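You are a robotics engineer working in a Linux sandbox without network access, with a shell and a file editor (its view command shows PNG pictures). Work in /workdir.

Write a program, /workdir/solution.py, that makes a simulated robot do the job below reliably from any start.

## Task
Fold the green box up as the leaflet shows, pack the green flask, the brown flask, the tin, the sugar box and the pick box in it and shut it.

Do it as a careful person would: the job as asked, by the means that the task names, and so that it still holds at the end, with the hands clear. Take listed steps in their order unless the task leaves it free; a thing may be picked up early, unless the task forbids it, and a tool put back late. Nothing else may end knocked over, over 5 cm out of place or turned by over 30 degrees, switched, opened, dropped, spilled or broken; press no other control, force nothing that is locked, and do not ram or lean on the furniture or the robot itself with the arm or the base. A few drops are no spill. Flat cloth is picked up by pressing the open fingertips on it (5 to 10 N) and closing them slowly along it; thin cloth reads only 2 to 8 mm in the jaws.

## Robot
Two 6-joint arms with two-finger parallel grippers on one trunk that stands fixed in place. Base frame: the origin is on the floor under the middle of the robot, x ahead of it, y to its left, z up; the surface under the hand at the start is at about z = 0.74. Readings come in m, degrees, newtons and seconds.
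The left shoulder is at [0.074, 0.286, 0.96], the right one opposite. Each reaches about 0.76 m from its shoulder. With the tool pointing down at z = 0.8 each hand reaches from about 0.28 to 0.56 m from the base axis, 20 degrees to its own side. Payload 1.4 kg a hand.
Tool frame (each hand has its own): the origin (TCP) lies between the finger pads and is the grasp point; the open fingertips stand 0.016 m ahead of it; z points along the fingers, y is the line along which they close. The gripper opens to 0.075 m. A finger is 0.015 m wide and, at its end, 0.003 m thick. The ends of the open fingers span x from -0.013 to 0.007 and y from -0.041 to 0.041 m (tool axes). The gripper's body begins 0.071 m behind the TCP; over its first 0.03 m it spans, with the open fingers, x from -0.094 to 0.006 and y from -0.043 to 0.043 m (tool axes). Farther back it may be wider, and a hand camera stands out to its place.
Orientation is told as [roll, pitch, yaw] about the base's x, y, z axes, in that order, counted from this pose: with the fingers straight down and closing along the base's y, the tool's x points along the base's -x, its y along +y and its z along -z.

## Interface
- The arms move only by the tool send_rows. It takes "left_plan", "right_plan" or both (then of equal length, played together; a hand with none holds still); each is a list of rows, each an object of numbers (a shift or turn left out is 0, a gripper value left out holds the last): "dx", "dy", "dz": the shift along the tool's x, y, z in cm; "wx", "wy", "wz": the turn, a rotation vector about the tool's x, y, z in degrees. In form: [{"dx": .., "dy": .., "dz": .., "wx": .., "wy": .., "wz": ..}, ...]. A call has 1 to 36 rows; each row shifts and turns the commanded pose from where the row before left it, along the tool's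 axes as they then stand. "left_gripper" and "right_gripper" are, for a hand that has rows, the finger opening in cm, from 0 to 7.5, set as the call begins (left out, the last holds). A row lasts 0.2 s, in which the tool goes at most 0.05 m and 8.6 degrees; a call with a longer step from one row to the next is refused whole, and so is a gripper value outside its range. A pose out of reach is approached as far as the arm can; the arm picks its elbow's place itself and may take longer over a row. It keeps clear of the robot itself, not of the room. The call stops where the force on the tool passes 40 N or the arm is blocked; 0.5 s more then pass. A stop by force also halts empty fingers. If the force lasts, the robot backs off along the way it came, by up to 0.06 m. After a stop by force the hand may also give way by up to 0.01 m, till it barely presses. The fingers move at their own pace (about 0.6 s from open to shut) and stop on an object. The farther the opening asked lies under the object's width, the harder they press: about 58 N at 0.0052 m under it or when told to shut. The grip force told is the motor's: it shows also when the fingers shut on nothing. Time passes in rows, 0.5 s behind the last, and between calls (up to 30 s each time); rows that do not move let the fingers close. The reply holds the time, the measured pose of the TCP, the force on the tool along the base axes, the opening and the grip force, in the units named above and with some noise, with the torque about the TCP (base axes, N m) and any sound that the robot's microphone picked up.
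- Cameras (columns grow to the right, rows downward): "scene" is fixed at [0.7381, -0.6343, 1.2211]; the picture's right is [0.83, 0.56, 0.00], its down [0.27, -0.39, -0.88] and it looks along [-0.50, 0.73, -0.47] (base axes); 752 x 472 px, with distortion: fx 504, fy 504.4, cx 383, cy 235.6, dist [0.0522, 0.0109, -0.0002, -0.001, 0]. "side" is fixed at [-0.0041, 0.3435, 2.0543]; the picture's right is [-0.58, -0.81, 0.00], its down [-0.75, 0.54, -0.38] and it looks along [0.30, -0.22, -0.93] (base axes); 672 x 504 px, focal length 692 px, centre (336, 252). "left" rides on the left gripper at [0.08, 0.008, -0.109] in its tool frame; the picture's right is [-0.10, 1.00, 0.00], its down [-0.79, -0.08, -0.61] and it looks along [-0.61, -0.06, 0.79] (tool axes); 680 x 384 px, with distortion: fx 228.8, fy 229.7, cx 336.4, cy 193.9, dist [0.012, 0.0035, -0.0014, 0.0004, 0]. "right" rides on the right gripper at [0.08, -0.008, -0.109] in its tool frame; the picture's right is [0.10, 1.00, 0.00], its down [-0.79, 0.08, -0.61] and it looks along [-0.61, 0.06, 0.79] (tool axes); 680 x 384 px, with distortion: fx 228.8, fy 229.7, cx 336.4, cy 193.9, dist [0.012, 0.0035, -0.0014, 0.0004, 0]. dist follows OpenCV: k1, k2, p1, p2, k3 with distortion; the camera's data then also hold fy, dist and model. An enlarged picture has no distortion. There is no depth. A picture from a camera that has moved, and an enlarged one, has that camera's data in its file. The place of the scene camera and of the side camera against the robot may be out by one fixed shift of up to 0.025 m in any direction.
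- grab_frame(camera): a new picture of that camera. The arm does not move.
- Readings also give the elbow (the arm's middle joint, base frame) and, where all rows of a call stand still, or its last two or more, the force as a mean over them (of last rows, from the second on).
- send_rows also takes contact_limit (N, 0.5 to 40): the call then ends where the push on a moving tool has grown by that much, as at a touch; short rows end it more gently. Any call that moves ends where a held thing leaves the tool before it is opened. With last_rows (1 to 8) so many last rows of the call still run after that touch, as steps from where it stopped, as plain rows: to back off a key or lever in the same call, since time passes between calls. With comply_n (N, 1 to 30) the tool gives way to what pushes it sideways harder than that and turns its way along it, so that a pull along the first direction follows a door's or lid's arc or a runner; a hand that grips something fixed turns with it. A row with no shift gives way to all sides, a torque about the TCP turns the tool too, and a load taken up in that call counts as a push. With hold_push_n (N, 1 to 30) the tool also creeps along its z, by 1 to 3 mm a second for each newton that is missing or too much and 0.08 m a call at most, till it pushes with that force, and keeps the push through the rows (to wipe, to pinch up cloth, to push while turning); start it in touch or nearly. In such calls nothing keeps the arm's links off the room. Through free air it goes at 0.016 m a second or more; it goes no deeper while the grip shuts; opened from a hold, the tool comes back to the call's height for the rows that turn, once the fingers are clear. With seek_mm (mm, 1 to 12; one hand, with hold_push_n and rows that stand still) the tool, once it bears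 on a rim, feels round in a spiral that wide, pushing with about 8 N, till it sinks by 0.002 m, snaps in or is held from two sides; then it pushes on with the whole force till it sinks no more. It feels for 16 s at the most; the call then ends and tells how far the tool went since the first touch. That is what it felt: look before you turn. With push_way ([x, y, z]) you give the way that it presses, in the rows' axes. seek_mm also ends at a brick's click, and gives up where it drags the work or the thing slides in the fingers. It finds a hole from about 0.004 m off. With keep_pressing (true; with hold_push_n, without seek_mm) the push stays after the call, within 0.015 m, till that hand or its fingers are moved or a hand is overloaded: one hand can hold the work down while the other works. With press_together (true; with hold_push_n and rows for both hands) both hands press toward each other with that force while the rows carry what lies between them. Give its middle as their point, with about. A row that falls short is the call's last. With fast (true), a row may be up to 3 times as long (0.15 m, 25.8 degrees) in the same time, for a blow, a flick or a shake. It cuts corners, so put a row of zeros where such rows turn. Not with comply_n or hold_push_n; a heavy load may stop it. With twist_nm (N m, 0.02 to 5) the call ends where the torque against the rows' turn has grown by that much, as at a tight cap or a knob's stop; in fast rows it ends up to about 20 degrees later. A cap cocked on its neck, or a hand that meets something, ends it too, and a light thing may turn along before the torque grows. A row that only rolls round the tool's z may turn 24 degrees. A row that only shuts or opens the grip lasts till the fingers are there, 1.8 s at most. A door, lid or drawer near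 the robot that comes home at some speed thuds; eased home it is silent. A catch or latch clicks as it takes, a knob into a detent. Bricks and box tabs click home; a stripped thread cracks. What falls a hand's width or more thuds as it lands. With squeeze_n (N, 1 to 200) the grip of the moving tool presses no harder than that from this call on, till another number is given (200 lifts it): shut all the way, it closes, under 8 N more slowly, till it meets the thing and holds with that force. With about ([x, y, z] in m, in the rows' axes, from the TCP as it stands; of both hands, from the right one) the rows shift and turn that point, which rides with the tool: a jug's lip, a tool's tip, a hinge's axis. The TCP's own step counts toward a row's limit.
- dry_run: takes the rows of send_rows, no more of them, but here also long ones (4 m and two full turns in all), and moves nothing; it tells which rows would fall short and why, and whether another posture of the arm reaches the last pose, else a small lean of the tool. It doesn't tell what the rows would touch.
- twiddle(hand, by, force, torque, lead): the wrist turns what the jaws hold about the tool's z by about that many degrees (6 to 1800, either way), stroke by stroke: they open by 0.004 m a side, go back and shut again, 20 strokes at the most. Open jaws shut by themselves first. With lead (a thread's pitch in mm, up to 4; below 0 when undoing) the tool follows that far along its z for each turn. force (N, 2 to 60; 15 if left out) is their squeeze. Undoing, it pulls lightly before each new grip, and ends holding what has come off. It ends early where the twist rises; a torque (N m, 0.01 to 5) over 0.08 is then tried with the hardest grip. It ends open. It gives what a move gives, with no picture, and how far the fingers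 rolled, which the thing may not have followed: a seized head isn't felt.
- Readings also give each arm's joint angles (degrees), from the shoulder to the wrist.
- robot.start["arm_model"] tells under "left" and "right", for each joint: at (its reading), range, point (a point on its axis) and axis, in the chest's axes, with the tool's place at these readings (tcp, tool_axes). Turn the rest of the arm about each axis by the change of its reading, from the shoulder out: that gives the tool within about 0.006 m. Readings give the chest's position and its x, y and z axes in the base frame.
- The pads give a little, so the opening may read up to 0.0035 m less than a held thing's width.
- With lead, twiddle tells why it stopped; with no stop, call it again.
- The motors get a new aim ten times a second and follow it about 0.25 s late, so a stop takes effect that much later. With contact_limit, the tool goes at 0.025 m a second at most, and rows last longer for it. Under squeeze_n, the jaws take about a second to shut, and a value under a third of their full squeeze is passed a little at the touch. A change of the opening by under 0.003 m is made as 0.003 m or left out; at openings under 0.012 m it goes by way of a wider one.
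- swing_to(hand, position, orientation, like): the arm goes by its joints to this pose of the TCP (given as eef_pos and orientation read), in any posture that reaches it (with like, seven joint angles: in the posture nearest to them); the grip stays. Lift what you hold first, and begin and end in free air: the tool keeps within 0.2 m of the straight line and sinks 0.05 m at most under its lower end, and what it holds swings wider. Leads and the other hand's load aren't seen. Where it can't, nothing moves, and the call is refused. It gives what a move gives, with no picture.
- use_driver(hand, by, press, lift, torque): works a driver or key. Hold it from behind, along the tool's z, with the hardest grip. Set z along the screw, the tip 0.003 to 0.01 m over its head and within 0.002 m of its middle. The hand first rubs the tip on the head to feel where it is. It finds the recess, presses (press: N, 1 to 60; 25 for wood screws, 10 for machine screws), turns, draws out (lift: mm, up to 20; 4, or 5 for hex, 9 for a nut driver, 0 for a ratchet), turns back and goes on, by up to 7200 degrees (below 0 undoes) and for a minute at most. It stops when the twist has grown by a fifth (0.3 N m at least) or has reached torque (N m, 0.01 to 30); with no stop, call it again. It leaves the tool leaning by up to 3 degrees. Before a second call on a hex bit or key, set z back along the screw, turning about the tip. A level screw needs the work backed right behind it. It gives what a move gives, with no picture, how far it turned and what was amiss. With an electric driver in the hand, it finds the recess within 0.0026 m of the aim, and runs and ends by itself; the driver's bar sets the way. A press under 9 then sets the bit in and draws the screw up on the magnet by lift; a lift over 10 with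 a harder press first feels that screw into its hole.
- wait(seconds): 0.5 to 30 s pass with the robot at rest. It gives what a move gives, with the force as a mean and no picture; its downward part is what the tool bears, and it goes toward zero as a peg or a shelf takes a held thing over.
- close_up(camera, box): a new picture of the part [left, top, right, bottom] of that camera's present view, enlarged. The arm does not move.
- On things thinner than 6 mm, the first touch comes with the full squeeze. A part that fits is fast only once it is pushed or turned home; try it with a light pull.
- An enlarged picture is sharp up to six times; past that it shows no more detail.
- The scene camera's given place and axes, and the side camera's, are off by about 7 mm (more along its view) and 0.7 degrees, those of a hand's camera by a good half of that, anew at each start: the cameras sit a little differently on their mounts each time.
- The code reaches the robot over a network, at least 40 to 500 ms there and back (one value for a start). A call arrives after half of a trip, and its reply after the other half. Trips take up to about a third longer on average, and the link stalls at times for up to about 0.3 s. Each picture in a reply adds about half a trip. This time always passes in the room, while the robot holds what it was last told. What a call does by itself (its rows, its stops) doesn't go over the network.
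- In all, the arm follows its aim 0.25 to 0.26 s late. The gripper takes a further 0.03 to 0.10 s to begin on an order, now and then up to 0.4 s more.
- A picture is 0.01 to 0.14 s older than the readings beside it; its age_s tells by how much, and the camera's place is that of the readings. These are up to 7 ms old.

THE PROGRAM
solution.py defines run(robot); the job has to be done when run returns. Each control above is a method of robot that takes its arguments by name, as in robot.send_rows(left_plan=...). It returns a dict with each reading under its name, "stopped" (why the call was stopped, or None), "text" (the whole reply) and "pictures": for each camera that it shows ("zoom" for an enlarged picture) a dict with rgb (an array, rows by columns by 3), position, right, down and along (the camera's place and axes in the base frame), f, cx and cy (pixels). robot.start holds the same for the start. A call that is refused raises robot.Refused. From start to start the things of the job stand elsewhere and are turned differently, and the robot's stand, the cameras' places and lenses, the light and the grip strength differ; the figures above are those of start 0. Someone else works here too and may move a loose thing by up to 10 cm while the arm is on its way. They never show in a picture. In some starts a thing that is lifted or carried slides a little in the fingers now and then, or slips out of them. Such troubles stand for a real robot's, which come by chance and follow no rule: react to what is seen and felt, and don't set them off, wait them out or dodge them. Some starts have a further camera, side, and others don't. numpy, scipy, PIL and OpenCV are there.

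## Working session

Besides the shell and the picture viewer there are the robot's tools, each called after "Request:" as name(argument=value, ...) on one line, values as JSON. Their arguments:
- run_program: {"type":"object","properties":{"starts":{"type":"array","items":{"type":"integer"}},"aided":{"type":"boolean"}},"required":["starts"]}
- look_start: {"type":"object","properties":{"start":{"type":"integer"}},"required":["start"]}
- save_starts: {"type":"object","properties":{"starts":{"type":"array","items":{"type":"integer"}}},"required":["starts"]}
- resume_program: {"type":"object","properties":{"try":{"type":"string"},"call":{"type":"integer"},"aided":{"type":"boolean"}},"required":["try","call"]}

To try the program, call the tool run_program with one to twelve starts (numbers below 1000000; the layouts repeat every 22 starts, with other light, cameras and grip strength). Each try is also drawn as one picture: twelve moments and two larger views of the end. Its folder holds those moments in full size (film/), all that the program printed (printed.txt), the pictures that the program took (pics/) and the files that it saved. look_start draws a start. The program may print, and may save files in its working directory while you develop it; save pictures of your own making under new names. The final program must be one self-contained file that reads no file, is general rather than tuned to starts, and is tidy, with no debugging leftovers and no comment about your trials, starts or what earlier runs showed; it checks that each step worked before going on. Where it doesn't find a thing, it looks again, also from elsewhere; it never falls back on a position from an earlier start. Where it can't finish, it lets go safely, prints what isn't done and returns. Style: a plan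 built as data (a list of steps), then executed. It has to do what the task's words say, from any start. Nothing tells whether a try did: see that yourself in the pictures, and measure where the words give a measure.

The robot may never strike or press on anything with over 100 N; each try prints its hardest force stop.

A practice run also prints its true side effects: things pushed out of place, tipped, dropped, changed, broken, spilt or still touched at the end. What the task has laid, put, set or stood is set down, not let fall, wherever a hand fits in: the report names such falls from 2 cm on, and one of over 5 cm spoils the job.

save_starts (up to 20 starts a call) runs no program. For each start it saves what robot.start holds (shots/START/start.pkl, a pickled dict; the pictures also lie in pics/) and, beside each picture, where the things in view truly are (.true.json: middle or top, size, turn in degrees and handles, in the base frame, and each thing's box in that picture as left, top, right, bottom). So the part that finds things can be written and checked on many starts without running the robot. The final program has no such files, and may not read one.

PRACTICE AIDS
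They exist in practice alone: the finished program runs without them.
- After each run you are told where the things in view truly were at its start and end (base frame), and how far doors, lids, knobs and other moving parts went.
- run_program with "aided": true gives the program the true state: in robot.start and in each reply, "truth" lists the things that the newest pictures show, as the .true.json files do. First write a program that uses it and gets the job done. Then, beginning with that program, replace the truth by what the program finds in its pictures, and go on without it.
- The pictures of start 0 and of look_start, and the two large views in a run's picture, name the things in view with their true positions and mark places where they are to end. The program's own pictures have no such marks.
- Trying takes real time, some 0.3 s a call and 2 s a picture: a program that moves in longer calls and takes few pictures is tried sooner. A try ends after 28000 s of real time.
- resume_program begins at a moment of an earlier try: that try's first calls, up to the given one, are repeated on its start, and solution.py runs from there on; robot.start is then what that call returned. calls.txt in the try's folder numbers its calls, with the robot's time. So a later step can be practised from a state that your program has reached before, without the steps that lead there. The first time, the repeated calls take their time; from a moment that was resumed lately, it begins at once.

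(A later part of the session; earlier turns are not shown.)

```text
truly, at the end (base frame, m): green box middle [0.414, 0.27, 0.741], turned 180.0 degrees; green flask middle [0.481, 0.275, 0.753], turned 87.0 degrees; green box inside top [0.414, 0.268, 0.743], turned 180.0 degrees; brown flask middle [0.43, 0.275, 0.753], turned -90.0 degrees; tin middle [0.384, 0.24, 0.752], turned 12.0 degrees; sugar box middle [0.382, 0.302, 0.753], turned 93.0 degrees; pick box middle [0.338, 0.269, 0.752], turned 89.0 degrees; green box right front ear middle [0.337, 0.349, 0.768], turned to 89.6 degrees (shut 90.0, open 0.0); green box wall top middle [0.414, 0.349, 0.795], turned to 90.0 degrees (shut 90.0, open 0.0); green box front wall middle [0.414, 0.352, 0.768], turned to 89.5 degrees (shut 90.0, open 0.0); green box lid flap middle [0.414, 0.34, 0.772], turned to 87.5 degrees (shut 90.0, open 0.0); green box inner wall middle [0.414, 0.345, 0.768], turned to 89.2 degrees (shut 90.0, open 0.0); green box right lid wing middle [0.311, 0.267, 0.774], turned to 89.5 degrees (shut 90.0, open 0.0); green box right side middle [0.307, 0.271, 0.768], turned to 89.6 degrees (shut 90.0, open 0.0); kit goods board middle [0.493, -0.327, 0.744], turned 101.0 degrees; green box lid middle [0.413, 0.263, 0.794], turned to 92.2 degrees (shut 90.0, open 0.0)
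truly, parts that move: green box right lid wing turns from 90 (shut) to 0 (open) degrees: 0 at the start, 0 to 150.8 on the way, 89.5 at the end; green box right back ear turns from 90 (shut) to 0 (open) degrees: 0 at the start, -22.4 to 161 on the way, 91.4 at the end; green box lid turns from 90 (shut) to 0 (open) degrees: 0 at the start, -0.8 to 93.8 on the way, 92.2 at the end; green box right side turns from 90 (shut) to 0 (open) degrees: 0 at the start, 0 to 145.4 on the way, 89.6 at the end; green box back wall turns from 90 (shut) to 0 (open) degrees: -0 at the start, -0.2 to 90.6 on the way, 87.8 at the end; green box lid flap turns from 90 (shut) to 0 (open) degrees: 0 at the start, 0 to 124.1 on the way, 87.5 at the end; green box right front ear turns from 90 (shut) to 0 (open) degrees: -0 at the start, -22.1 to 145.4 on the way, 89.6 at the end; green box left lid wing turns from 90 (shut) to 0 (open) degrees: 0 at the start, 0 to 146.7 on the way, 88 at the end
Trying to roll the front wall in and lock it: stopped in row 2 (left hand): the force on the tool passed its limit at 40 N (the readings are from after the stop); the commanded pose is now the measured one

start 1009: the program ran to its end; ended at 1513 s after 609 calls; force stops 1, the hardest at 40 N; side effects: none; picture: runs/107_start1009/film.png
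truly, at the start (base frame, m): green box middle [0.464, 0.143, 0.741], turned 178.0 degrees; green flask middle [0.368, -0.294, 0.758], turned -89.0 degrees; green box inside top [0.464, 0.142, 0.743], turned 178.0 degrees; brown flask middle [0.292, -0.295, 0.758], turned -89.0 degrees; tin middle [0.502, -0.246, 0.757], turned -89.0 degrees; sugar box middle [0.505, -0.336, 0.758], turned -89.0 degrees; pick box middle [0.437, -0.293, 0.757], turned -89.0 degrees; green box right back ear middle [0.328, 0.039, 0.741], turned to 0.0 degrees (shut 90.0, open 0.0); green box right lid wing middle [0.336, -0.068, 0.741], turned to 0.0 degrees (shut 90.0, open 0.0); green box right side middle [0.331, 0.147, 0.741], turned to 0.0 degrees (shut 90.0, open 0.0); kit goods board middle [0.399, -0.294, 0.744], turned -89.0 degrees; green box lid middle [0.458, -0.068, 0.741], turned to 0.0 degrees (shut 90.0, open 0.0); green box back wall middle [0.461, 0.035, 0.741], turned to -0.0 degrees (shut 90.0, open 0.0); green box lid flap middle [0.456, -0.166, 0.741], turned to 0.0 degrees (shut 90.0, open 0.0); green box right front ear middle [0.334, 0.254, 0.741], turned to -0.0 degrees (shut 90.0, open 0.0); green box left lid wing middle [0.581, -0.074, 0.741], turned to 0.0 degrees (shut 90.0, open 0.0)
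truly, at the end (base frame, m): green box middle [0.416, 0.281, 0.741], turned -180.0 degrees; green flask middle [0.485, 0.285, 0.753], turned -86.0 degrees; green box inside top [0.416, 0.279, 0.743], turned -180.0 degrees; brown flask middle [0.437, 0.279, 0.753], turned 88.0 degrees; tin middle [0.385, 0.314, 0.752], turned -177.0 degrees; sugar box middle [0.385, 0.248, 0.753], turned -92.0 degrees; pick box middle [0.339, 0.279, 0.752], turned -89.0 degrees; green box right front ear middle [0.338, 0.358, 0.768], turned to 89.6 degrees (shut 90.0, open 0.0); green box wall top middle [0.415, 0.359, 0.794], turned to 93.4 degrees (shut 90.0, open 0.0); kit goods board middle [0.399, -0.294, 0.744], turned -89.0 degrees; green box front wall middle [0.415, 0.362, 0.768], turned to 89.5 degrees (shut 90.0, open 0.0); green box inner wall middle [0.415, 0.355, 0.768], turned to 85.9 degrees (shut 90.0, open 0.0); green box lid flap middle [0.415, 0.351, 0.77], turned to 86.5 degrees (shut 90.0, open 0.0); green box right lid wing middle [0.313, 0.276, 0.773], turned to 88.5 degrees (shut 90.0, open 0.0); green box right side middle [0.309, 0.28, 0.768], turned to 89.7 degrees (shut 90.0, open 0.0); green box lid middle [0.416, 0.273, 0.793], turned to 93.2 degrees (shut 90.0, open 0.0)
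truly, parts that move: green box right back ear turns from 90 (shut) to 0 (open) degrees: 0 at the start, -16.8 to 160.3 on the way, 90.1 at the end; green box right lid wing turns from 90 (shut) to 0 (open) degrees: 0 at the start, 0 to 149.7 on the way, 88.5 at the end; green box right side turns from 90 (shut) to 0 (open) degrees: 0 at the start, 0 to 143.6 on the way, 89.7 at the end; green box lid turns from 90 (shut) to 0 (open) degrees: 0 at the start, -0.9 to 93.7 on the way, 93.2 at the end; green box back wall turns from 90 (shut) to 0 (open) degrees: -0 at the start, -0.3 to 90.6 on the way, 87.7 at the end; green box lid flap turns from 90 (shut) to 0 (open) degrees: 0 at the start, 0 to 116.8 on the way, 86.5 at the end; green box right front ear turns from 90 (shut) to 0 (open) degrees: -0 at the start, -16.5 to 146.3 on the way, 89.6 at the end; green box left lid wing turns from 90 (shut) to 0 (open) degrees: 0 at the start, 0 to 141.7 on the way, 88 at the end
Trying to roll the front wall in and lock it: stopped in row 2 (left hand): the force on the tool passed its limit at 40 N (the readings are from after the stop); the commanded pose is now the measured one

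start 1010: the program ran to its end; ended at 1529 s after 612 calls; force stops 0; side effects: none; picture: runs/107_start1010/film.png
truly, at the start (base frame, m): green box middle [0.484, 0.241, 0.741], turned 176.0 degrees; green flask middle [0.427, -0.189, 0.758], turned -90.0 degrees; green box inside top [0.484, 0.239, 0.743], turned 176.0 degrees; brown flask middle [0.351, -0.189, 0.758], turned -90.0 degrees; tin middle [0.563, -0.145, 0.757], turned -90.0 degrees; sugar box middle [0.563, -0.235, 0.758], turned -90.0 degrees; pick box middle [0.496, -0.19, 0.757], turned -90.0 degrees; green box right back ear middle [0.344, 0.143, 0.741], turned to 0.0 degrees (shut 90.0, open 0.0); green box right lid wing middle [0.347, 0.035, 0.741], turned to 0.0 degrees (shut 90.0, open 0.0); green box right side middle [0.351, 0.25, 0.741], turned to 0.0 degrees (shut 90.0, open 0.0); green box lid middle [0.469, 0.03, 0.741], turned to 0.0 degrees (shut 90.0, open 0.0); green box back wall middle [0.476, 0.133, 0.741], turned to -0.0 degrees (shut 90.0, open 0.0); green box lid flap middle [0.462, -0.068, 0.741], turned to 0.0 degrees (shut 90.0, open 0.0); green box right front ear middle [0.359, 0.357, 0.741], turned to -0.0 degrees (shut 90.0, open 0.0); green box left lid wing middle [0.591, 0.018, 0.741], turned to 0.0 degrees (shut 90.0, open 0.0); kit goods board middle [0.458, -0.19, 0.744], turned -90.0 degrees
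truly, at the end (base frame, m): green box middle [0.428, 0.274, 0.741], turned 180.0 degrees; green flask middle [0.497, 0.27, 0.753], turned 88.0 degrees; green box inside top [0.428, 0.273, 0.743], turned 180.0 degrees; brown flask middle [0.449, 0.273, 0.753], turned 87.0 degrees; tin middle [0.397, 0.306, 0.752], turned -179.0 degrees; sugar box middle [0.399, 0.244, 0.753], turned -91.0 degrees; pick box middle [0.353, 0.277, 0.752], turned 90.0 degrees; green box right front ear middle [0.351, 0.353, 0.768], turned to 89.6 degrees (shut 90.0, open 0.0); green box wall top middle [0.428, 0.353, 0.795], turned to 90.5 degrees (shut 90.0, open 0.0); green box front wall middle [0.428, 0.356, 0.768], turned to 89.5 degrees (shut 90.0, open 0.0); green box inner wall middle [0.428, 0.349, 0.768], turned to 88.7 degrees (shut 90.0, open 0.0); green box lid flap middle [0.428, 0.345, 0.769], turned to 86.8 degrees (shut 90.0, open 0.0); green box right side middle [0.321, 0.275, 0.768], turned to 89.6 degrees (shut 90.0, open 0.0); green box right lid wing middle [0.327, 0.271, 0.773], turned to 93.2 degrees (shut 90.0, open 0.0); kit goods board middle [0.458, -0.19, 0.744], turned -90.0 degrees; green box lid middle [0.428, 0.268, 0.793], turned to 93.1 degrees (shut 90.0, open 0.0)
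truly, parts that move: green box right back ear turns from 90 (shut) to 0 (open) degrees: 0 at the start, -27.3 to 160 on the way, 92.6 at the end; green box right lid wing turns from 90 (shut) to 0 (open) degrees: 0 at the start, 0 to 157 on the way, 93.2 at the end; green box right side turns from 90 (shut) to 0 (open) degrees: 0 at the start, 0 to 146.8 on the way, 89.6 at the end; green box lid turns from 90 (shut) to 0 (open) degrees: 0 at the start, -0.8 to 93.4 on the way, 93.1 at the end; green box back wall turns from 90 (shut) to 0 (open) degrees: -0 at the start, -0.4 to 90.6 on the way, 88 at the end; green box lid flap turns from 90 (shut) to 0 (open) degrees: 0 at the start, 0 to 121.2 on the way, 86.8 at the end; green box right front ear turns from 90 (shut) to 0 (open) degrees: -0 at the start, -27.1 to 145.4 on the way, 89.6 at the end; green box left lid wing turns from 90 (shut) to 0 (open) degrees: 0 at the start, 0 to 155.7 on the way, 92.7 at the end
Trying to pack the green flask: stopped in row 8 (left hand): the held thing left the tool; the commanded pose is now the measured one

start 1011: the program ran to its end; ended at 1555 s after 653 calls; force stops 0; side effects: none; picture: runs/107_start1011/film.png
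truly, at the start (base frame, m): green box middle [0.446, 0.202, 0.741], turned 180.0 degrees; green flask middle [0.516, -0.304, 0.758], turned 109.0 degrees; green box inside top [0.446, 0.2, 0.743], turned 180.0 degrees; brown flask middle [0.588, -0.279, 0.758], turned 109.0 degrees; tin middle [0.402, -0.39, 0.757], turned 109.0 degrees; sugar box middle [0.373, -0.305, 0.758], turned 109.0 degrees; pick box middle [0.451, -0.326, 0.757], turned 109.0 degrees; green box right back ear middle [0.312, 0.095, 0.741], turned to 0.0 degrees (shut 90.0, open 0.0); green box right lid wing middle [0.322, -0.012, 0.741], turned to 0.0 degrees (shut 90.0, open 0.0); green box back wall middle [0.445, 0.094, 0.741], turned to -0.0 degrees (shut 90.0, open 0.0); green box right side middle [0.312, 0.203, 0.741], turned to 0.0 degrees (shut 90.0, open 0.0); green box lid middle [0.445, -0.009, 0.741], turned to 0.0 degrees (shut 90.0, open 0.0); green box lid flap middle [0.444, -0.108, 0.741], turned to 0.0 degrees (shut 90.0, open 0.0); kit goods board middle [0.487, -0.313, 0.744], turned 109.0 degrees; green box right front ear middle [0.313, 0.31, 0.741], turned to -0.0 degrees (shut 90.0, open 0.0); green box left back ear middle [0.578, 0.094, 0.741], turned to 0.0 degrees (shut 90.0, open 0.0)
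truly, at the end (base frame, m): green box middle [0.428, 0.276, 0.741], turned 180.0 degrees; green flask middle [0.495, 0.273, 0.753], turned 89.0 degrees; green box inside top [0.428, 0.274, 0.743], turned 180.0 degrees; brown flask middle [0.449, 0.274, 0.753], turned 86.0 degrees; tin middle [0.396, 0.31, 0.752], turned 20.0 degrees; sugar box middle [0.396, 0.246, 0.753], turned 89.0 degrees; pick box middle [0.351, 0.273, 0.752], turned 89.0 degrees; green box right front ear middle [0.351, 0.354, 0.768], turned to 89.6 degrees (shut 90.0, open 0.0); green box wall top middle [0.428, 0.354, 0.794], turned to 91.2 degrees (shut 90.0, open 0.0); green box front wall middle [0.428, 0.358, 0.768], turned to 89.5 degrees (shut 90.0, open 0.0); green box lid flap middle [0.428, 0.346, 0.771], turned to 87.1 degrees (shut 90.0, open 0.0); green box inner wall middle [0.428, 0.35, 0.768], turned to 88.0 degrees (shut 90.0, open 0.0); kit goods board middle [0.487, -0.313, 0.744], turned 109.0 degrees; green box right lid wing middle [0.326, 0.272, 0.774], turned to 90.8 degrees (shut 90.0, open 0.0); green box right side middle [0.321, 0.276, 0.768], turned to 89.7 degrees (shut 90.0, open 0.0); green box lid middle [0.428, 0.269, 0.794], turned to 92.6 degrees (shut 90.0, open 0.0)
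truly, parts that move: green box right back ear turns from 90 (shut) to 0 (open) degrees: 0 at the start, -23.1 to 157.7 on the way, 90 at the end; green box right lid wing turns from 90 (shut) to 0 (open) degrees: 0 at the start, 0 to 153 on the way, 90.8 at the end; green box back wall turns from 90 (shut) to 0 (open) degrees: -0 at the start, -0.4 to 90.6 on the way, 87.7 at the end; green box right side turns from 90 (shut) to 0 (open) degrees: 0 at the start, 0 to 145.8 on the way, 89.7 at the end; green box lid turns from 90 (shut) to 0 (open) degrees: 0 at the start, -0.8 to 92.6 on the way, 92.6 at the end; green box lid flap turns from 90 (shut) to 0 (open) degrees: 0 at the start, -0.1 to 125.4 on the way, 87.1 at the end; green box right front ear turns from 90 (shut) to 0 (open) degrees: -0 at the start, -22.9 to 144.7 on the way, 89.6 at the end; green box left back ear turns from 90 (shut) to 0 (open) degrees: 0 at the start, -17.8 to 162.1 on the way, 94.8 at the end
Trying to pack the sugar box: stopped in row 10 (right hand): the held thing left the tool; the commanded pose is now the measured one
```

View /workdir/runs/107_start1002/film.png

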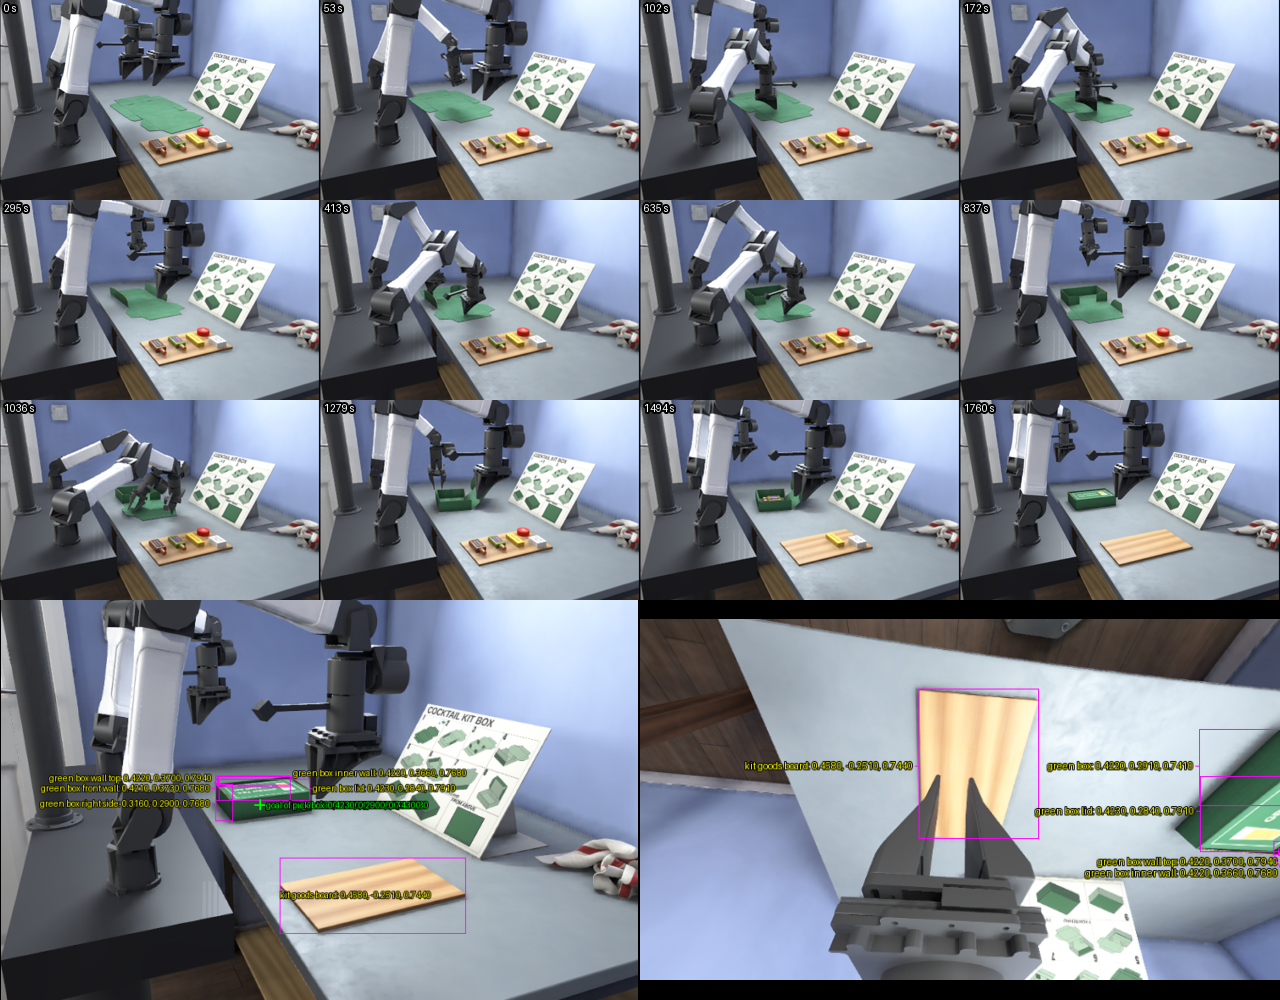

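```bash
cd /workdir; cp solution.py /tmp/final_107.py; ls runs/107_start1002 runs/107_start1002/film; ls pics | head -40; sed -n 1,3p runs/107_start1002/calls.txt | cut -c1-300; grep -n -i "stop" runs/107_start100[24689]/calls.txt | cut -c1-260 | head
```

```text
runs/107_start1002:
calls.txt
film
film.png
pics
printed.txt
solution.py

runs/107_start1002/film:
00_0s.png
01_53s.png
02_102s.png
03_172s.png
04_295s.png
05_413s.png
06_635s.png
07_837s.png
08_1036s.png
09_1279s.png
10_1494s.png
11_1760s.png
all_scene.png
all_side.png
fit.png
grip.png
rect.png
v.png
w.png
1 0.1 s grab_frame
2 3.9 s send_rows
3 4.1 s grab_frame
```

```bash
cd /workdir; python - <<'E'
import glob, cv2, numpy as np
ims=[]
for d in sorted(glob.glob('runs/107_start*')):
    p=sorted(glob.glob(d+'/pics/*left.png'), key=lambda s:int(s.split('/')[-1].split('_')[0]))[-1]
    im=cv2.imread(p)[20:320,140:560].copy(); cv2.putText(im,d[-4:],(4,18),0,.6,(0,0,255),2); ims.append(im)
cv2.imwrite('pics/ends107.png',np.vstack([np.hstack(ims[i:i+4]) for i in range(0,12,4)]))
im=cv2.imread('runs/107_start1002/film/11_1760s.png'); print(im.shape)
h,w=im.shape[:2]
cv2.imwrite('pics/leaf107.png',cv2.resize(im[int(h*.23):int(h*.68),int(w*.58):int(w*.88)],None,fx=4,fy=4,interpolation=cv2.INTER_CUBIC))
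E
find . -name "*zoom*.png" | head
```

```text
(400, 640, 3)
./runs/015_start0/pics/101_zoom.png
./runs/015_start0/pics/090_zoom.png
./runs/015_start0/pics/108_zoom.png
./runs/015_start0/pics/096_zoom.png
./runs/015_start0/pics/099_zoom.png
./runs/008_start0/pics/070_zoom.png
./runs/008_start0/pics/065_zoom.png
./runs/008_start0/pics/056_zoom.png
./runs/008_start0/pics/053_zoom.png
./runs/008_start0/pics/046_zoom.png
```

View /workdir/pics/ends107.png

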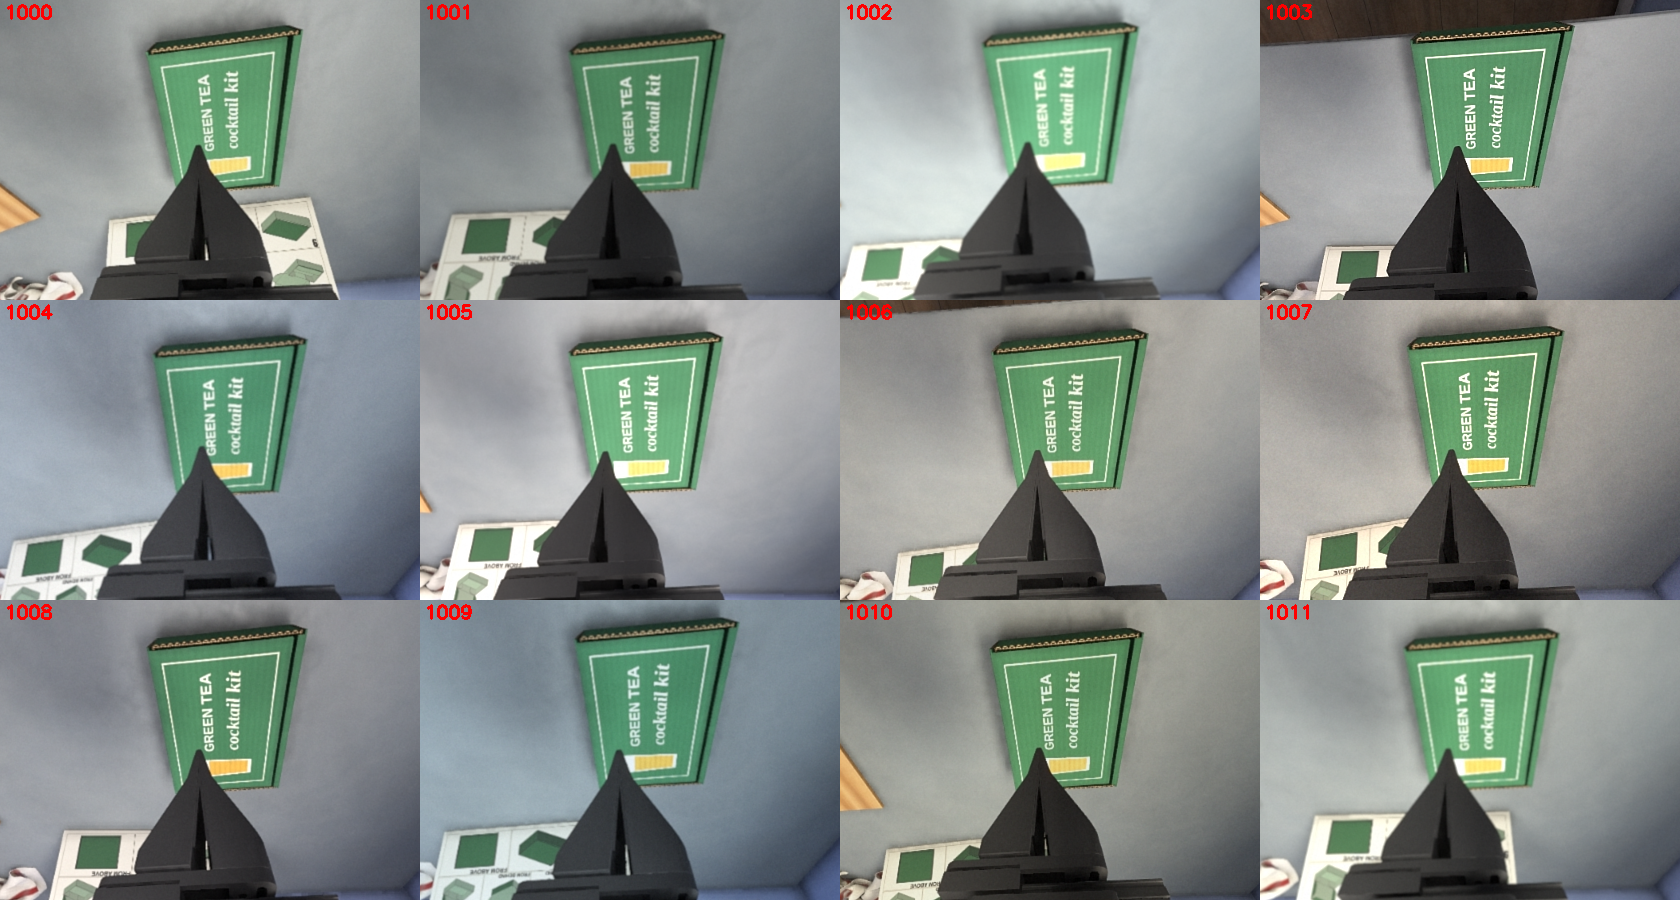

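Request:
run_program(starts=[1012,1013,1014,1015,1016,1017,1018,1019,1020,1021])

```text
start 1012: the program ran to its end; ended at 1529 s after 565 calls; force stops 0; side effects: none; picture: runs/108_start1012/film.png
truly, at the start (base frame, m): green box middle [0.371, 0.251, 0.741], turned -179.0 degrees; green flask middle [0.387, -0.256, 0.758], turned -86.0 degrees; green box inside top [0.371, 0.249, 0.743], turned -179.0 degrees; brown flask middle [0.311, -0.262, 0.758], turned -86.0 degrees; tin middle [0.519, -0.201, 0.757], turned -86.0 degrees; sugar box middle [0.526, -0.291, 0.758], turned -86.0 degrees; pick box middle [0.456, -0.251, 0.757], turned -86.0 degrees; green box right lid wing middle [0.251, 0.035, 0.741], turned to 0.0 degrees (shut 90.0, open 0.0); kit goods board middle [0.418, -0.254, 0.744], turned -86.0 degrees; green box lid middle [0.373, 0.04, 0.741], turned to 0.0 degrees (shut 90.0, open 0.0); green box right back ear middle [0.239, 0.142, 0.741], turned to 0.0 degrees (shut 90.0, open 0.0); green box back wall middle [0.372, 0.143, 0.741], turned to -0.0 degrees (shut 90.0, open 0.0); green box lid flap middle [0.374, -0.059, 0.741], turned to 0.0 degrees (shut 90.0, open 0.0); green box right side middle [0.238, 0.25, 0.741], turned to 0.0 degrees (shut 90.0, open 0.0); green box left lid wing middle [0.496, 0.038, 0.741], turned to 0.0 degrees (shut 90.0, open 0.0); green box left back ear middle [0.505, 0.145, 0.741], turned to 0.0 degrees (shut 90.0, open 0.0)
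truly, at the end (base frame, m): green box middle [0.394, 0.274, 0.741], turned -179.0 degrees; green flask middle [0.459, 0.271, 0.753], turned 91.0 degrees; green box inside top [0.394, 0.272, 0.743], turned -179.0 degrees; brown flask middle [0.415, 0.27, 0.753], turned 91.0 degrees; tin middle [0.36, 0.305, 0.752], turned -173.0 degrees; sugar box middle [0.365, 0.24, 0.753], turned -90.0 degrees; pick box middle [0.319, 0.274, 0.752], turned -89.0 degrees; green box wall top middle [0.393, 0.352, 0.794], turned to 93.6 degrees (shut 90.0, open 0.0); green box right front ear middle [0.316, 0.352, 0.768], turned to 89.6 degrees (shut 90.0, open 0.0); green box front wall middle [0.393, 0.356, 0.768], turned to 89.5 degrees (shut 90.0, open 0.0); green box lid flap middle [0.393, 0.344, 0.773], turned to 87.5 degrees (shut 90.0, open 0.0); green box inner wall middle [0.393, 0.349, 0.768], turned to 85.6 degrees (shut 90.0, open 0.0); kit goods board middle [0.418, -0.254, 0.744], turned -86.0 degrees; green box right lid wing middle [0.291, 0.269, 0.774], turned to 88.0 degrees (shut 90.0, open 0.0); green box right side middle [0.287, 0.273, 0.768], turned to 89.6 degrees (shut 90.0, open 0.0); green box lid middle [0.394, 0.267, 0.795], turned to 92.2 degrees (shut 90.0, open 0.0)
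truly, parts that move: green box right lid wing turns from 90 (shut) to 0 (open) degrees: 0 at the start, 0 to 147.8 on the way, 88 at the end; green box lid turns from 90 (shut) to 0 (open) degrees: 0 at the start, -0.7 to 92.2 on the way, 92.2 at the end; green box right back ear turns from 90 (shut) to 0 (open) degrees: 0 at the start, -19.3 to 157.9 on the way, 89.6 at the end; green box back wall turns from 90 (shut) to 0 (open) degrees: -0 at the start, -0.4 to 90.6 on the way, 87.6 at the end; green box lid flap turns from 90 (shut) to 0 (open) degrees: 0 at the start, -0.1 to 124.6 on the way, 87.5 at the end; green box right side turns from 90 (shut) to 0 (open) degrees: 0 at the start, 0 to 144.1 on the way, 89.6 at the end; green box left lid wing turns from 90 (shut) to 0 (open) degrees: 0 at the start, 0 to 147.1 on the way, 88 at the end; green box left back ear turns from 90 (shut) to 0 (open) degrees: 0 at the start, -24.1 to 161.4 on the way, 94.4 at the end

start 1013: the program ran to its end; ended at 1603 s after 655 calls; force stops 0; side effects: none; picture: runs/108_start1013/film.png
truly, at the start (base frame, m): green box middle [0.437, 0.349, 0.741], turned 171.0 degrees; green flask middle [0.524, -0.191, 0.758], turned 76.0 degrees; green box inside top [0.437, 0.347, 0.743], turned 171.0 degrees; brown flask middle [0.598, -0.209, 0.758], turned 76.0 degrees; tin middle [0.381, -0.201, 0.757], turned 76.0 degrees; sugar box middle [0.403, -0.113, 0.758], turned 76.0 degrees; pick box middle [0.457, -0.173, 0.757], turned 76.0 degrees; green box right lid wing middle [0.282, 0.157, 0.741], turned to 0.0 degrees (shut 90.0, open 0.0); green box lid flap middle [0.388, 0.043, 0.741], turned to 0.0 degrees (shut 90.0, open 0.0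); green box lid middle [0.403, 0.141, 0.741], turned to 0.0 degrees (shut 90.0, open 0.0); green box right back ear middle [0.289, 0.264, 0.741], turned to 0.0 degrees (shut 90.0, open 0.0); green box back wall middle [0.42, 0.242, 0.741], turned to -0.0 degrees (shut 90.0, open 0.0); green box left lid wing middle [0.524, 0.118, 0.741], turned to 0.0 degrees (shut 90.0, open 0.0); green box right side middle [0.306, 0.371, 0.741], turned to 0.0 degrees (shut 90.0, open 0.0); green box left back ear middle [0.551, 0.222, 0.741], turned to 0.0 degrees (shut 90.0, open 0.0); kit goods board middle [0.494, -0.182, 0.744], turned 76.0 degrees
truly, at the end (base frame, m): green box middle [0.408, 0.28, 0.741], turned 180.0 degrees; green flask middle [0.474, 0.282, 0.753], turned -90.0 degrees; green box inside top [0.408, 0.279, 0.743], turned 180.0 degrees; brown flask middle [0.426, 0.283, 0.753], turned -94.0 degrees; tin middle [0.375, 0.248, 0.752], turned -11.0 degrees; sugar box middle [0.378, 0.31, 0.753], turned -88.0 degrees; pick box middle [0.333, 0.281, 0.752], turned -90.0 degrees; green box right front ear middle [0.331, 0.359, 0.768], turned to 89.6 degrees (shut 90.0, open 0.0); green box wall top middle [0.408, 0.359, 0.794], turned to 91.5 degrees (shut 90.0, open 0.0); green box front wall middle [0.408, 0.362, 0.768], turned to 89.5 degrees (shut 90.0, open 0.0); green box lid flap middle [0.408, 0.351, 0.773], turned to 87.7 degrees (shut 90.0, open 0.0); green box inner wall middle [0.408, 0.355, 0.768], turned to 87.8 degrees (shut 90.0, open 0.0); green box right lid wing middle [0.305, 0.277, 0.774], turned to 88.0 degrees (shut 90.0, open 0.0); green box right side middle [0.301, 0.281, 0.768], turned to 89.7 degrees (shut 90.0, open 0.0); green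 box lid middle [0.407, 0.273, 0.795], turned to 91.9 degrees (shut 90.0, open 0.0); green box left front ear middle [0.485, 0.358, 0.768], turned to 89.6 degrees (shut 90.0, open 0.0)
truly, parts that move: green box right lid wing turns from 90 (shut) to 0 (open) degrees: 0 at the start, 0 to 141.2 on the way, 88 at the end; green box lid flap turns from 90 (shut) to 0 (open) degrees: 0 at the start, 0 to 120.7 on the way, 87.7 at the end; green box lid turns from 90 (shut) to 0 (open) degrees: 0 at the start, -0.7 to 93.2 on the way, 91.9 at the end; green box right back ear turns from 90 (shut) to 0 (open) degrees: 0 at the start, -18.1 to 168.2 on the way, 91.4 at the end; green box back wall turns from 90 (shut) to 0 (open) degrees: -0 at the start, -0.4 to 90.7 on the way, 87.8 at the end; green box left lid wing turns from 90 (shut) to 0 (open) degrees: 0 at the start, 0 to 148.1 on the way, 88.1 at the end; green box right side turns from 90 (shut) to 0 (open) degrees: 0 at the start, 0 to 144 on the way, 89.7 at the end; green box left back ear turns from 90 (shut) to 0 (open) degrees: 0 at the start, -20.6 to 162.2 on the way, 94.9 at the end

start 1014: the program ran to its end; ended at 1708 s after 611 calls; force stops 1, the hardest at 40 N; side effects: none; picture: runs/108_start1014/film.png
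truly, at the start (base frame, m): green box middle [0.402, 0.261, 0.741], turned -168.0 degrees; green flask middle [0.377, -0.189, 0.758], turned -90.0 degrees; green box inside top [0.403, 0.259, 0.743], turned -168.0 degrees; brown flask middle [0.301, -0.189, 0.758], turned -90.0 degrees; tin middle [0.513, -0.145, 0.757], turned -90.0 degrees; sugar box middle [0.513, -0.235, 0.758], turned -90.0 degrees; pick box middle [0.446, -0.19, 0.757], turned -90.0 degrees; green box right back ear middle [0.295, 0.127, 0.741], turned to 0.0 degrees (shut 90.0, open 0.0); green box right lid wing middle [0.328, 0.025, 0.741], turned to 0.0 degrees (shut 90.0, open 0.0); green box back wall middle [0.425, 0.155, 0.741], turned to -0.0 degrees (shut 90.0, open 0.0); green box right side middle [0.272, 0.232, 0.741], turned to 0.0 degrees (shut 90.0, open 0.0); green box lid middle [0.447, 0.054, 0.741], turned to 0.0 degrees (shut 90.0, open 0.0); green box lid flap middle [0.468, -0.042, 0.741], turned to 0.0 degrees (shut 90.0, open 0.0); green box right front ear middle [0.249, 0.337, 0.741], turned to -0.0 degrees (shut 90.0, open 0.0); green box left back ear middle [0.555, 0.184, 0.741], turned to 0.0 degrees (shut 90.0, open 0.0); green box left lid wing middle [0.568, 0.077, 0.741], turned to 0.0 degrees (shut 90.0, open 0.0)
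truly, at the end (base frame, m): green box middle [0.398, 0.274, 0.741], turned -179.0 degrees; green flask middle [0.465, 0.273, 0.753], turned 91.0 degrees; green box inside top [0.399, 0.272, 0.743], turned -179.0 degrees; brown flask middle [0.417, 0.274, 0.753], turned 91.0 degrees; tin middle [0.367, 0.305, 0.752], turned -178.0 degrees; sugar box middle [0.371, 0.241, 0.753], turned 88.0 degrees; pick box middle [0.324, 0.274, 0.752], turned 91.0 degrees; green box right front ear middle [0.32, 0.351, 0.768], turned to 89.6 degrees (shut 90.0, open 0.0); green box wall top middle [0.397, 0.352, 0.794], turned to 93.9 degrees (shut 90.0, open 0.0); green box front wall middle [0.397, 0.356, 0.768], turned to 89.5 degrees (shut 90.0, open 0.0); green box inner wall middle [0.397, 0.349, 0.768], turned to 85.4 degrees (shut 90.0, open 0.0); green box lid flap middle [0.397, 0.344, 0.769], turned to 86.2 degrees (shut 90.0, open 0.0); kit goods board middle [0.408, -0.19, 0.744], turned -90.0 degrees; green box right side middle [0.292, 0.272, 0.768], turned to 89.7 degrees (shut 90.0, open 0.0); green box right lid wing middle [0.297, 0.268, 0.772], turned to 90.0 degrees (shut 90.0, open 0.0); green box lid middle [0.399, 0.267, 0.793], turned to 93.6 degrees (shut 90.0, open 0.0)
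truly, parts that move: green box right back ear turns from 90 (shut) to 0 (open) degrees: 0 at the start, -19.3 to 166.6 on the way, 90.5 at the end; green box right lid wing turns from 90 (shut) to 0 (open) degrees: 0 at the start, 0 to 151.5 on the way, 90 at the end; green box back wall turns from 90 (shut) to 0 (open) degrees: -0 at the start, -0.7 to 90.6 on the way, 87.8 at the end; green box right side turns from 90 (shut) to 0 (open) degrees: 0 at the start, 0 to 143.7 on the way, 89.7 at the end; green box lid turns from 90 (shut) to 0 (open) degrees: 0 at the start, -0.6 to 94.7 on the way, 93.6 at the end; green box lid flap turns from 90 (shut) to 0 (open) degrees: 0 at the start, 0 to 122.9 on the way, 86.2 at the end; green box right front ear turns from 90 (shut) to 0 (open) degrees: -0 at the start, -19 to 145.8 on the way, 89.6 at the end; green box left back ear turns from 90 (shut) to 0 (open) degrees: 0 at the start, -23.9 to 160.8 on the way, 94.2 at the end
Trying to roll the front wall in and lock it: stopped in row 2 (left hand): the force on the tool passed its limit at 40 N (the readings are from after the stop); the commanded pose is now the measured one
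Trying to shut the lid: the lid is not down

start 1015: the program ran to its end; ended at 1564 s after 630 calls; force stops 0; side effects: none; picture: runs/108_start1015/film.png
truly, at the start (base frame, m): green box middle [0.463, 0.248, 0.741], turned -177.0 degrees; green flask middle [0.427, -0.189, 0.758], turned -90.0 degrees; green box inside top [0.463, 0.247, 0.743], turned -177.0 degrees; brown flask middle [0.351, -0.189, 0.758], turned -90.0 degrees; tin middle [0.563, -0.145, 0.757], turned -90.0 degrees; sugar box middle [0.563, -0.235, 0.758], turned -90.0 degrees; pick box middle [0.496, -0.19, 0.757], turned -90.0 degrees; green box right back ear middle [0.336, 0.134, 0.741], turned to 0.0 degrees (shut 90.0, open 0.0); green box right side middle [0.33, 0.242, 0.741], turned to 0.0 degrees (shut 90.0, open 0.0); green box back wall middle [0.469, 0.14, 0.741], turned to -0.0 degrees (shut 90.0, open 0.0); green box right lid wing middle [0.352, 0.028, 0.741], turned to 0.0 degrees (shut 90.0, open 0.0); green box lid middle [0.474, 0.037, 0.741], turned to 0.0 degrees (shut 90.0, open 0.0); green box right front ear middle [0.325, 0.349, 0.741], turned to -0.0 degrees (shut 90.0, open 0.0); green box front wall middle [0.458, 0.356, 0.741], turned to -0.0 degrees (shut 90.0, open 0.0); green box left back ear middle [0.601, 0.148, 0.741], turned to 0.0 degrees (shut 90.0, open 0.0); green box wall top middle [0.456, 0.386, 0.741], turned to -0.0 degrees (shut 90.0, open 0.0)
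truly, at the end (base frame, m): green box middle [0.429, 0.281, 0.741], turned 180.0 degrees; green flask middle [0.495, 0.278, 0.753], turned 90.0 degrees; green box inside top [0.429, 0.279, 0.743], turned 180.0 degrees; brown flask middle [0.446, 0.279, 0.753], turned 90.0 degrees; tin middle [0.398, 0.313, 0.752], turned -179.0 degrees; sugar box middle [0.397, 0.252, 0.753], turned -91.0 degrees; pick box middle [0.351, 0.281, 0.752], turned 90.0 degrees; green box right front ear middle [0.352, 0.36, 0.768], turned to 89.6 degrees (shut 90.0, open 0.0); green box wall top middle [0.429, 0.36, 0.794], turned to 92.2 degrees (shut 90.0, open 0.0); green box front wall middle [0.429, 0.363, 0.768], turned to 89.5 degrees (shut 90.0, open 0.0); green box lid flap middle [0.429, 0.351, 0.771], turned to 87.1 degrees (shut 90.0, open 0.0); green box inner wall middle [0.429, 0.356, 0.768], turned to 87.0 degrees (shut 90.0, open 0.0); green box right lid wing middle [0.328, 0.277, 0.774], turned to 94.6 degrees (shut 90.0, open 0.0); green box right side middle [0.322, 0.281, 0.768], turned to 89.9 degrees (shut 90.0, open 0.0); kit goods board middle [0.458, -0.19, 0.744], turned -90.0 degrees; green box lid middle [0.429, 0.274, 0.794], turned to 92.6 degrees (shut 90.0, open 0.0)
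truly, parts that move: green box right back ear turns from 90 (shut) to 0 (open) degrees: 0 at the start, -27.7 to 163 on the way, 90.1 at the end; green box right side turns from 90 (shut) to 0 (open) degrees: 0 at the start, 0 to 147.3 on the way, 89.9 at the end; green box back wall turns from 90 (shut) to 0 (open) degrees: -0 at the start, -0.3 to 90.6 on the way, 87.8 at the end; green box right lid wing turns from 90 (shut) to 0 (open) degrees: 0 at the start, 0 to 159.5 on the way, 94.6 at the end; green box lid turns from 90 (shut) to 0 (open) degrees: 0 at the start, -0.8 to 92.9 on the way, 92.6 at the end; green box right front ear turns from 90 (shut) to 0 (open) degrees: -0 at the start, -27.4 to 144.2 on the way, 89.6 at the end; green box front wall turns from 90 (shut) to 0 (open) degrees: -0 at the start, -0.2 to 91.1 on the way, 89.5 at the end; green box left back ear turns from 90 (shut) to 0 (open) degrees: 0 at the start, -17.4 to 163.5 on the way, 95.6 at the end

start 1016: the program ran to its end; ended at 690 s after 267 calls; force stops 0; side effects: none; picture: runs/108_start1016/film.png
truly, at the start (base frame, m): green box middle [0.366, 0.305, 0.741], turned 168.0 degrees; green flask middle [0.525, -0.222, 0.758], turned 115.0 degrees; green box inside top [0.365, 0.303, 0.743], turned 168.0 degrees; brown flask middle [0.594, -0.19, 0.758], turned 115.0 degrees; tin middle [0.42, -0.319, 0.757], turned 115.0 degrees; sugar box middle [0.383, -0.238, 0.758], turned 115.0 degrees; pick box middle [0.462, -0.25, 0.757], turned 115.0 degrees; green box lid middle [0.32, 0.099, 0.741], turned to 0.0 degrees (shut 90.0, open 0.0); green box back wall middle [0.342, 0.199, 0.741], turned to -0.0 degrees (shut 90.0, open 0.0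); green box right lid wing middle [0.2, 0.122, 0.741], turned to 0.0 degrees (shut 90.0, open 0.0); green box lid flap middle [0.299, 0.002, 0.741], turned to 0.0 degrees (shut 90.0, open 0.0); green box left lid wing middle [0.439, 0.069, 0.741], turned to 0.0 degrees (shut 90.0, open 0.0); green box right back ear middle [0.213, 0.229, 0.741], turned to 0.0 degrees (shut 90.0, open 0.0); green box left back ear middle [0.472, 0.171, 0.741], turned to 0.0 degrees (shut 90.0, open 0.0); green box right side middle [0.236, 0.334, 0.741], turned to 0.0 degrees (shut 90.0, open 0.0); green box left side middle [0.496, 0.276, 0.741], turned to 0.0 degrees (shut 90.0, open 0.0)
truly, at the end (base frame, m): green box middle [0.39, 0.349, 0.742], turned 170.0 degrees; green flask middle [0.525, -0.222, 0.758], turned 115.0 degrees; green box inside top [0.389, 0.347, 0.743], turned 170.0 degrees; brown flask middle [0.594, -0.19, 0.758], turned 115.0 degrees; tin middle [0.42, -0.319, 0.757], turned 115.0 degrees; sugar box middle [0.383, -0.238, 0.758], turned 115.0 degrees; pick box middle [0.462, -0.25, 0.757], turned 115.0 degrees; green box right front ear middle [0.325, 0.442, 0.771], turned to 84.8 degrees (shut 90.0, open 0.0); green box right side middle [0.282, 0.368, 0.768], turned to 84.3 degrees (shut 90.0, open 0.0); green box inner wall middle [0.419, 0.512, 0.751], turned to 10.3 degrees (shut 90.0, open 0.0); green box front wall middle [0.409, 0.455, 0.742], turned to 0.5 degrees (shut 90.0, open 0.0); green box wall top middle [0.414, 0.485, 0.742], turned to 7.3 degrees (shut 90.0, open 0.0); green box right back ear middle [0.297, 0.284, 0.771], turned to 86.0 degrees (shut 90.0, open 0.0); green box left front ear middle [0.481, 0.415, 0.769], turned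 to 84.3 degrees (shut 90.0, open 0.0); kit goods board middle [0.497, -0.234, 0.744], turned 115.0 degrees; green box left side middle [0.495, 0.33, 0.768], turned to 88.5 degrees (shut 90.0, open 0.0)
truly, parts that move: green box lid turns from 90 (shut) to 0 (open) degrees: 0 at the start, 0 to 0.8 on the way, 0 at the end; green box back wall turns from 90 (shut) to 0 (open) degrees: -0 at the start, -0.1 to -0 on the way, -0 at the end; green box right lid wing turns from 90 (shut) to 0 (open) degrees: 0 at the start, 0 to 0.1 on the way, 0.1 at the end; green box lid flap turns from 90 (shut) to 0 (open) degrees: 0 at the start, 0 to 0.1 on the way, 0.1 at the end; green box left lid wing turns from 90 (shut) to 0 (open) degrees: 0 at the start, 0 to 0.1 on the way, 0.1 at the end; green box right back ear turns from 90 (shut) to 0 (open) degrees: 0 at the start, -15.2 to 147.3 on the way, 86 at the end; green box left back ear turns from 90 (shut) to 0 (open) degrees: 0 at the start, -32.4 to 146.5 on the way, 83.3 at the end; green box right side turns from 90 (shut) to 0 (open) degrees: 0 at the start, 0 to 143.2 on the way, 84.3 at the end
Trying to crease the top of the front wall: the left hand does not reach so far
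Trying to crease the top of the front wall: the left hand does not reach so far
Trying to crease the top of the front wall: the left hand does not reach so far
Trying to crease the top of the front wall: the left hand does not reach so far
Trying to crease the top of the front wall: the left hand does not reach so far
Trying to crease the top of the front wall: the left hand does not reach so far
Not done: crease the top of the front wall; bend the inner wall over; roll the front wall in and lock it; press the near back ear square; press the far back ear square; fold the far wing in; fold the near wing in; fold the flap in; fold the back wall up; raise the lid; pack the green flask; pack the brown flask; pack the tin; pack the sugar box; pack the pick box; see that all the goods lie in the box; shut the lid

start 1017: the program ran to its end; ended at 1511 s after 610 calls; force stops 0; side effects: none; picture: runs/108_start1017/film.png
truly, at the start (base frame, m): green box middle [0.377, 0.145, 0.741], turned 174.0 degrees; green flask middle [0.343, -0.379, 0.758], turned -93.0 degrees; green box inside top [0.377, 0.143, 0.743], turned 174.0 degrees; brown flask middle [0.267, -0.375, 0.758], turned -93.0 degrees; tin middle [0.481, -0.341, 0.757], turned -93.0 degrees; sugar box middle [0.477, -0.431, 0.758], turned -93.0 degrees; pick box middle [0.412, -0.383, 0.757], turned -93.0 degrees; green box right back ear middle [0.233, 0.053, 0.741], turned to 0.0 degrees (shut 90.0, open 0.0); green box right lid wing middle [0.231, -0.055, 0.741], turned to 0.0 degrees (shut 90.0, open 0.0); green box back wall middle [0.365, 0.037, 0.741], turned to -0.0 degrees (shut 90.0, open 0.0); green box lid middle [0.353, -0.065, 0.741], turned to 0.0 degrees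 (shut 90.0, open 0.0); green box right side middle [0.245, 0.159, 0.741], turned to 0.0 degrees (shut 90.0, open 0.0); green box lid flap middle [0.342, -0.163, 0.741], turned to 0.0 degrees (shut 90.0, open 0.0); green box left lid wing middle [0.474, -0.082, 0.741], turned to 0.0 degrees (shut 90.0, open 0.0); green box left back ear middle [0.497, 0.023, 0.741], turned to 0.0 degrees (shut 90.0, open 0.0); kit goods board middle [0.374, -0.381, 0.744], turned -93.0 degrees
truly, at the end (base frame, m): green box middle [0.397, 0.283, 0.741], turned -180.0 degrees; green flask middle [0.465, 0.29, 0.753], turned -90.0 degrees; green box inside top [0.397, 0.281, 0.743], turned -180.0 degrees; brown flask middle [0.416, 0.287, 0.753], turned -91.0 degrees; tin middle [0.37, 0.252, 0.752], turned 176.0 degrees; sugar box middle [0.365, 0.319, 0.753], turned -90.0 degrees; pick box middle [0.324, 0.285, 0.752], turned -89.0 degrees; green box wall top middle [0.396, 0.361, 0.794], turned to 93.5 degrees (shut 90.0, open 0.0); green box right front ear middle [0.319, 0.361, 0.768], turned to 89.6 degrees (shut 90.0, open 0.0); green box front wall middle [0.396, 0.365, 0.768], turned to 89.5 degrees (shut 90.0, open 0.0); green box inner wall middle [0.396, 0.357, 0.768], turned to 85.8 degrees (shut 90.0, open 0.0); green box lid flap middle [0.396, 0.353, 0.77], turned to 86.6 degrees (shut 90.0, open 0.0); kit goods board middle [0.374, -0.381, 0.744], turned -93.0 degrees; green box right lid wing middle [0.296, 0.278, 0.773], turned to 92.9 degrees (shut 90.0, open 0.0); green box right side middle [0.29, 0.282, 0.768], turned to 89.7 degrees (shut 90.0, open 0.0); green box lid middle [0.397, 0.276, 0.793], turned to 93.1 degrees (shut 90.0, open 0.0)
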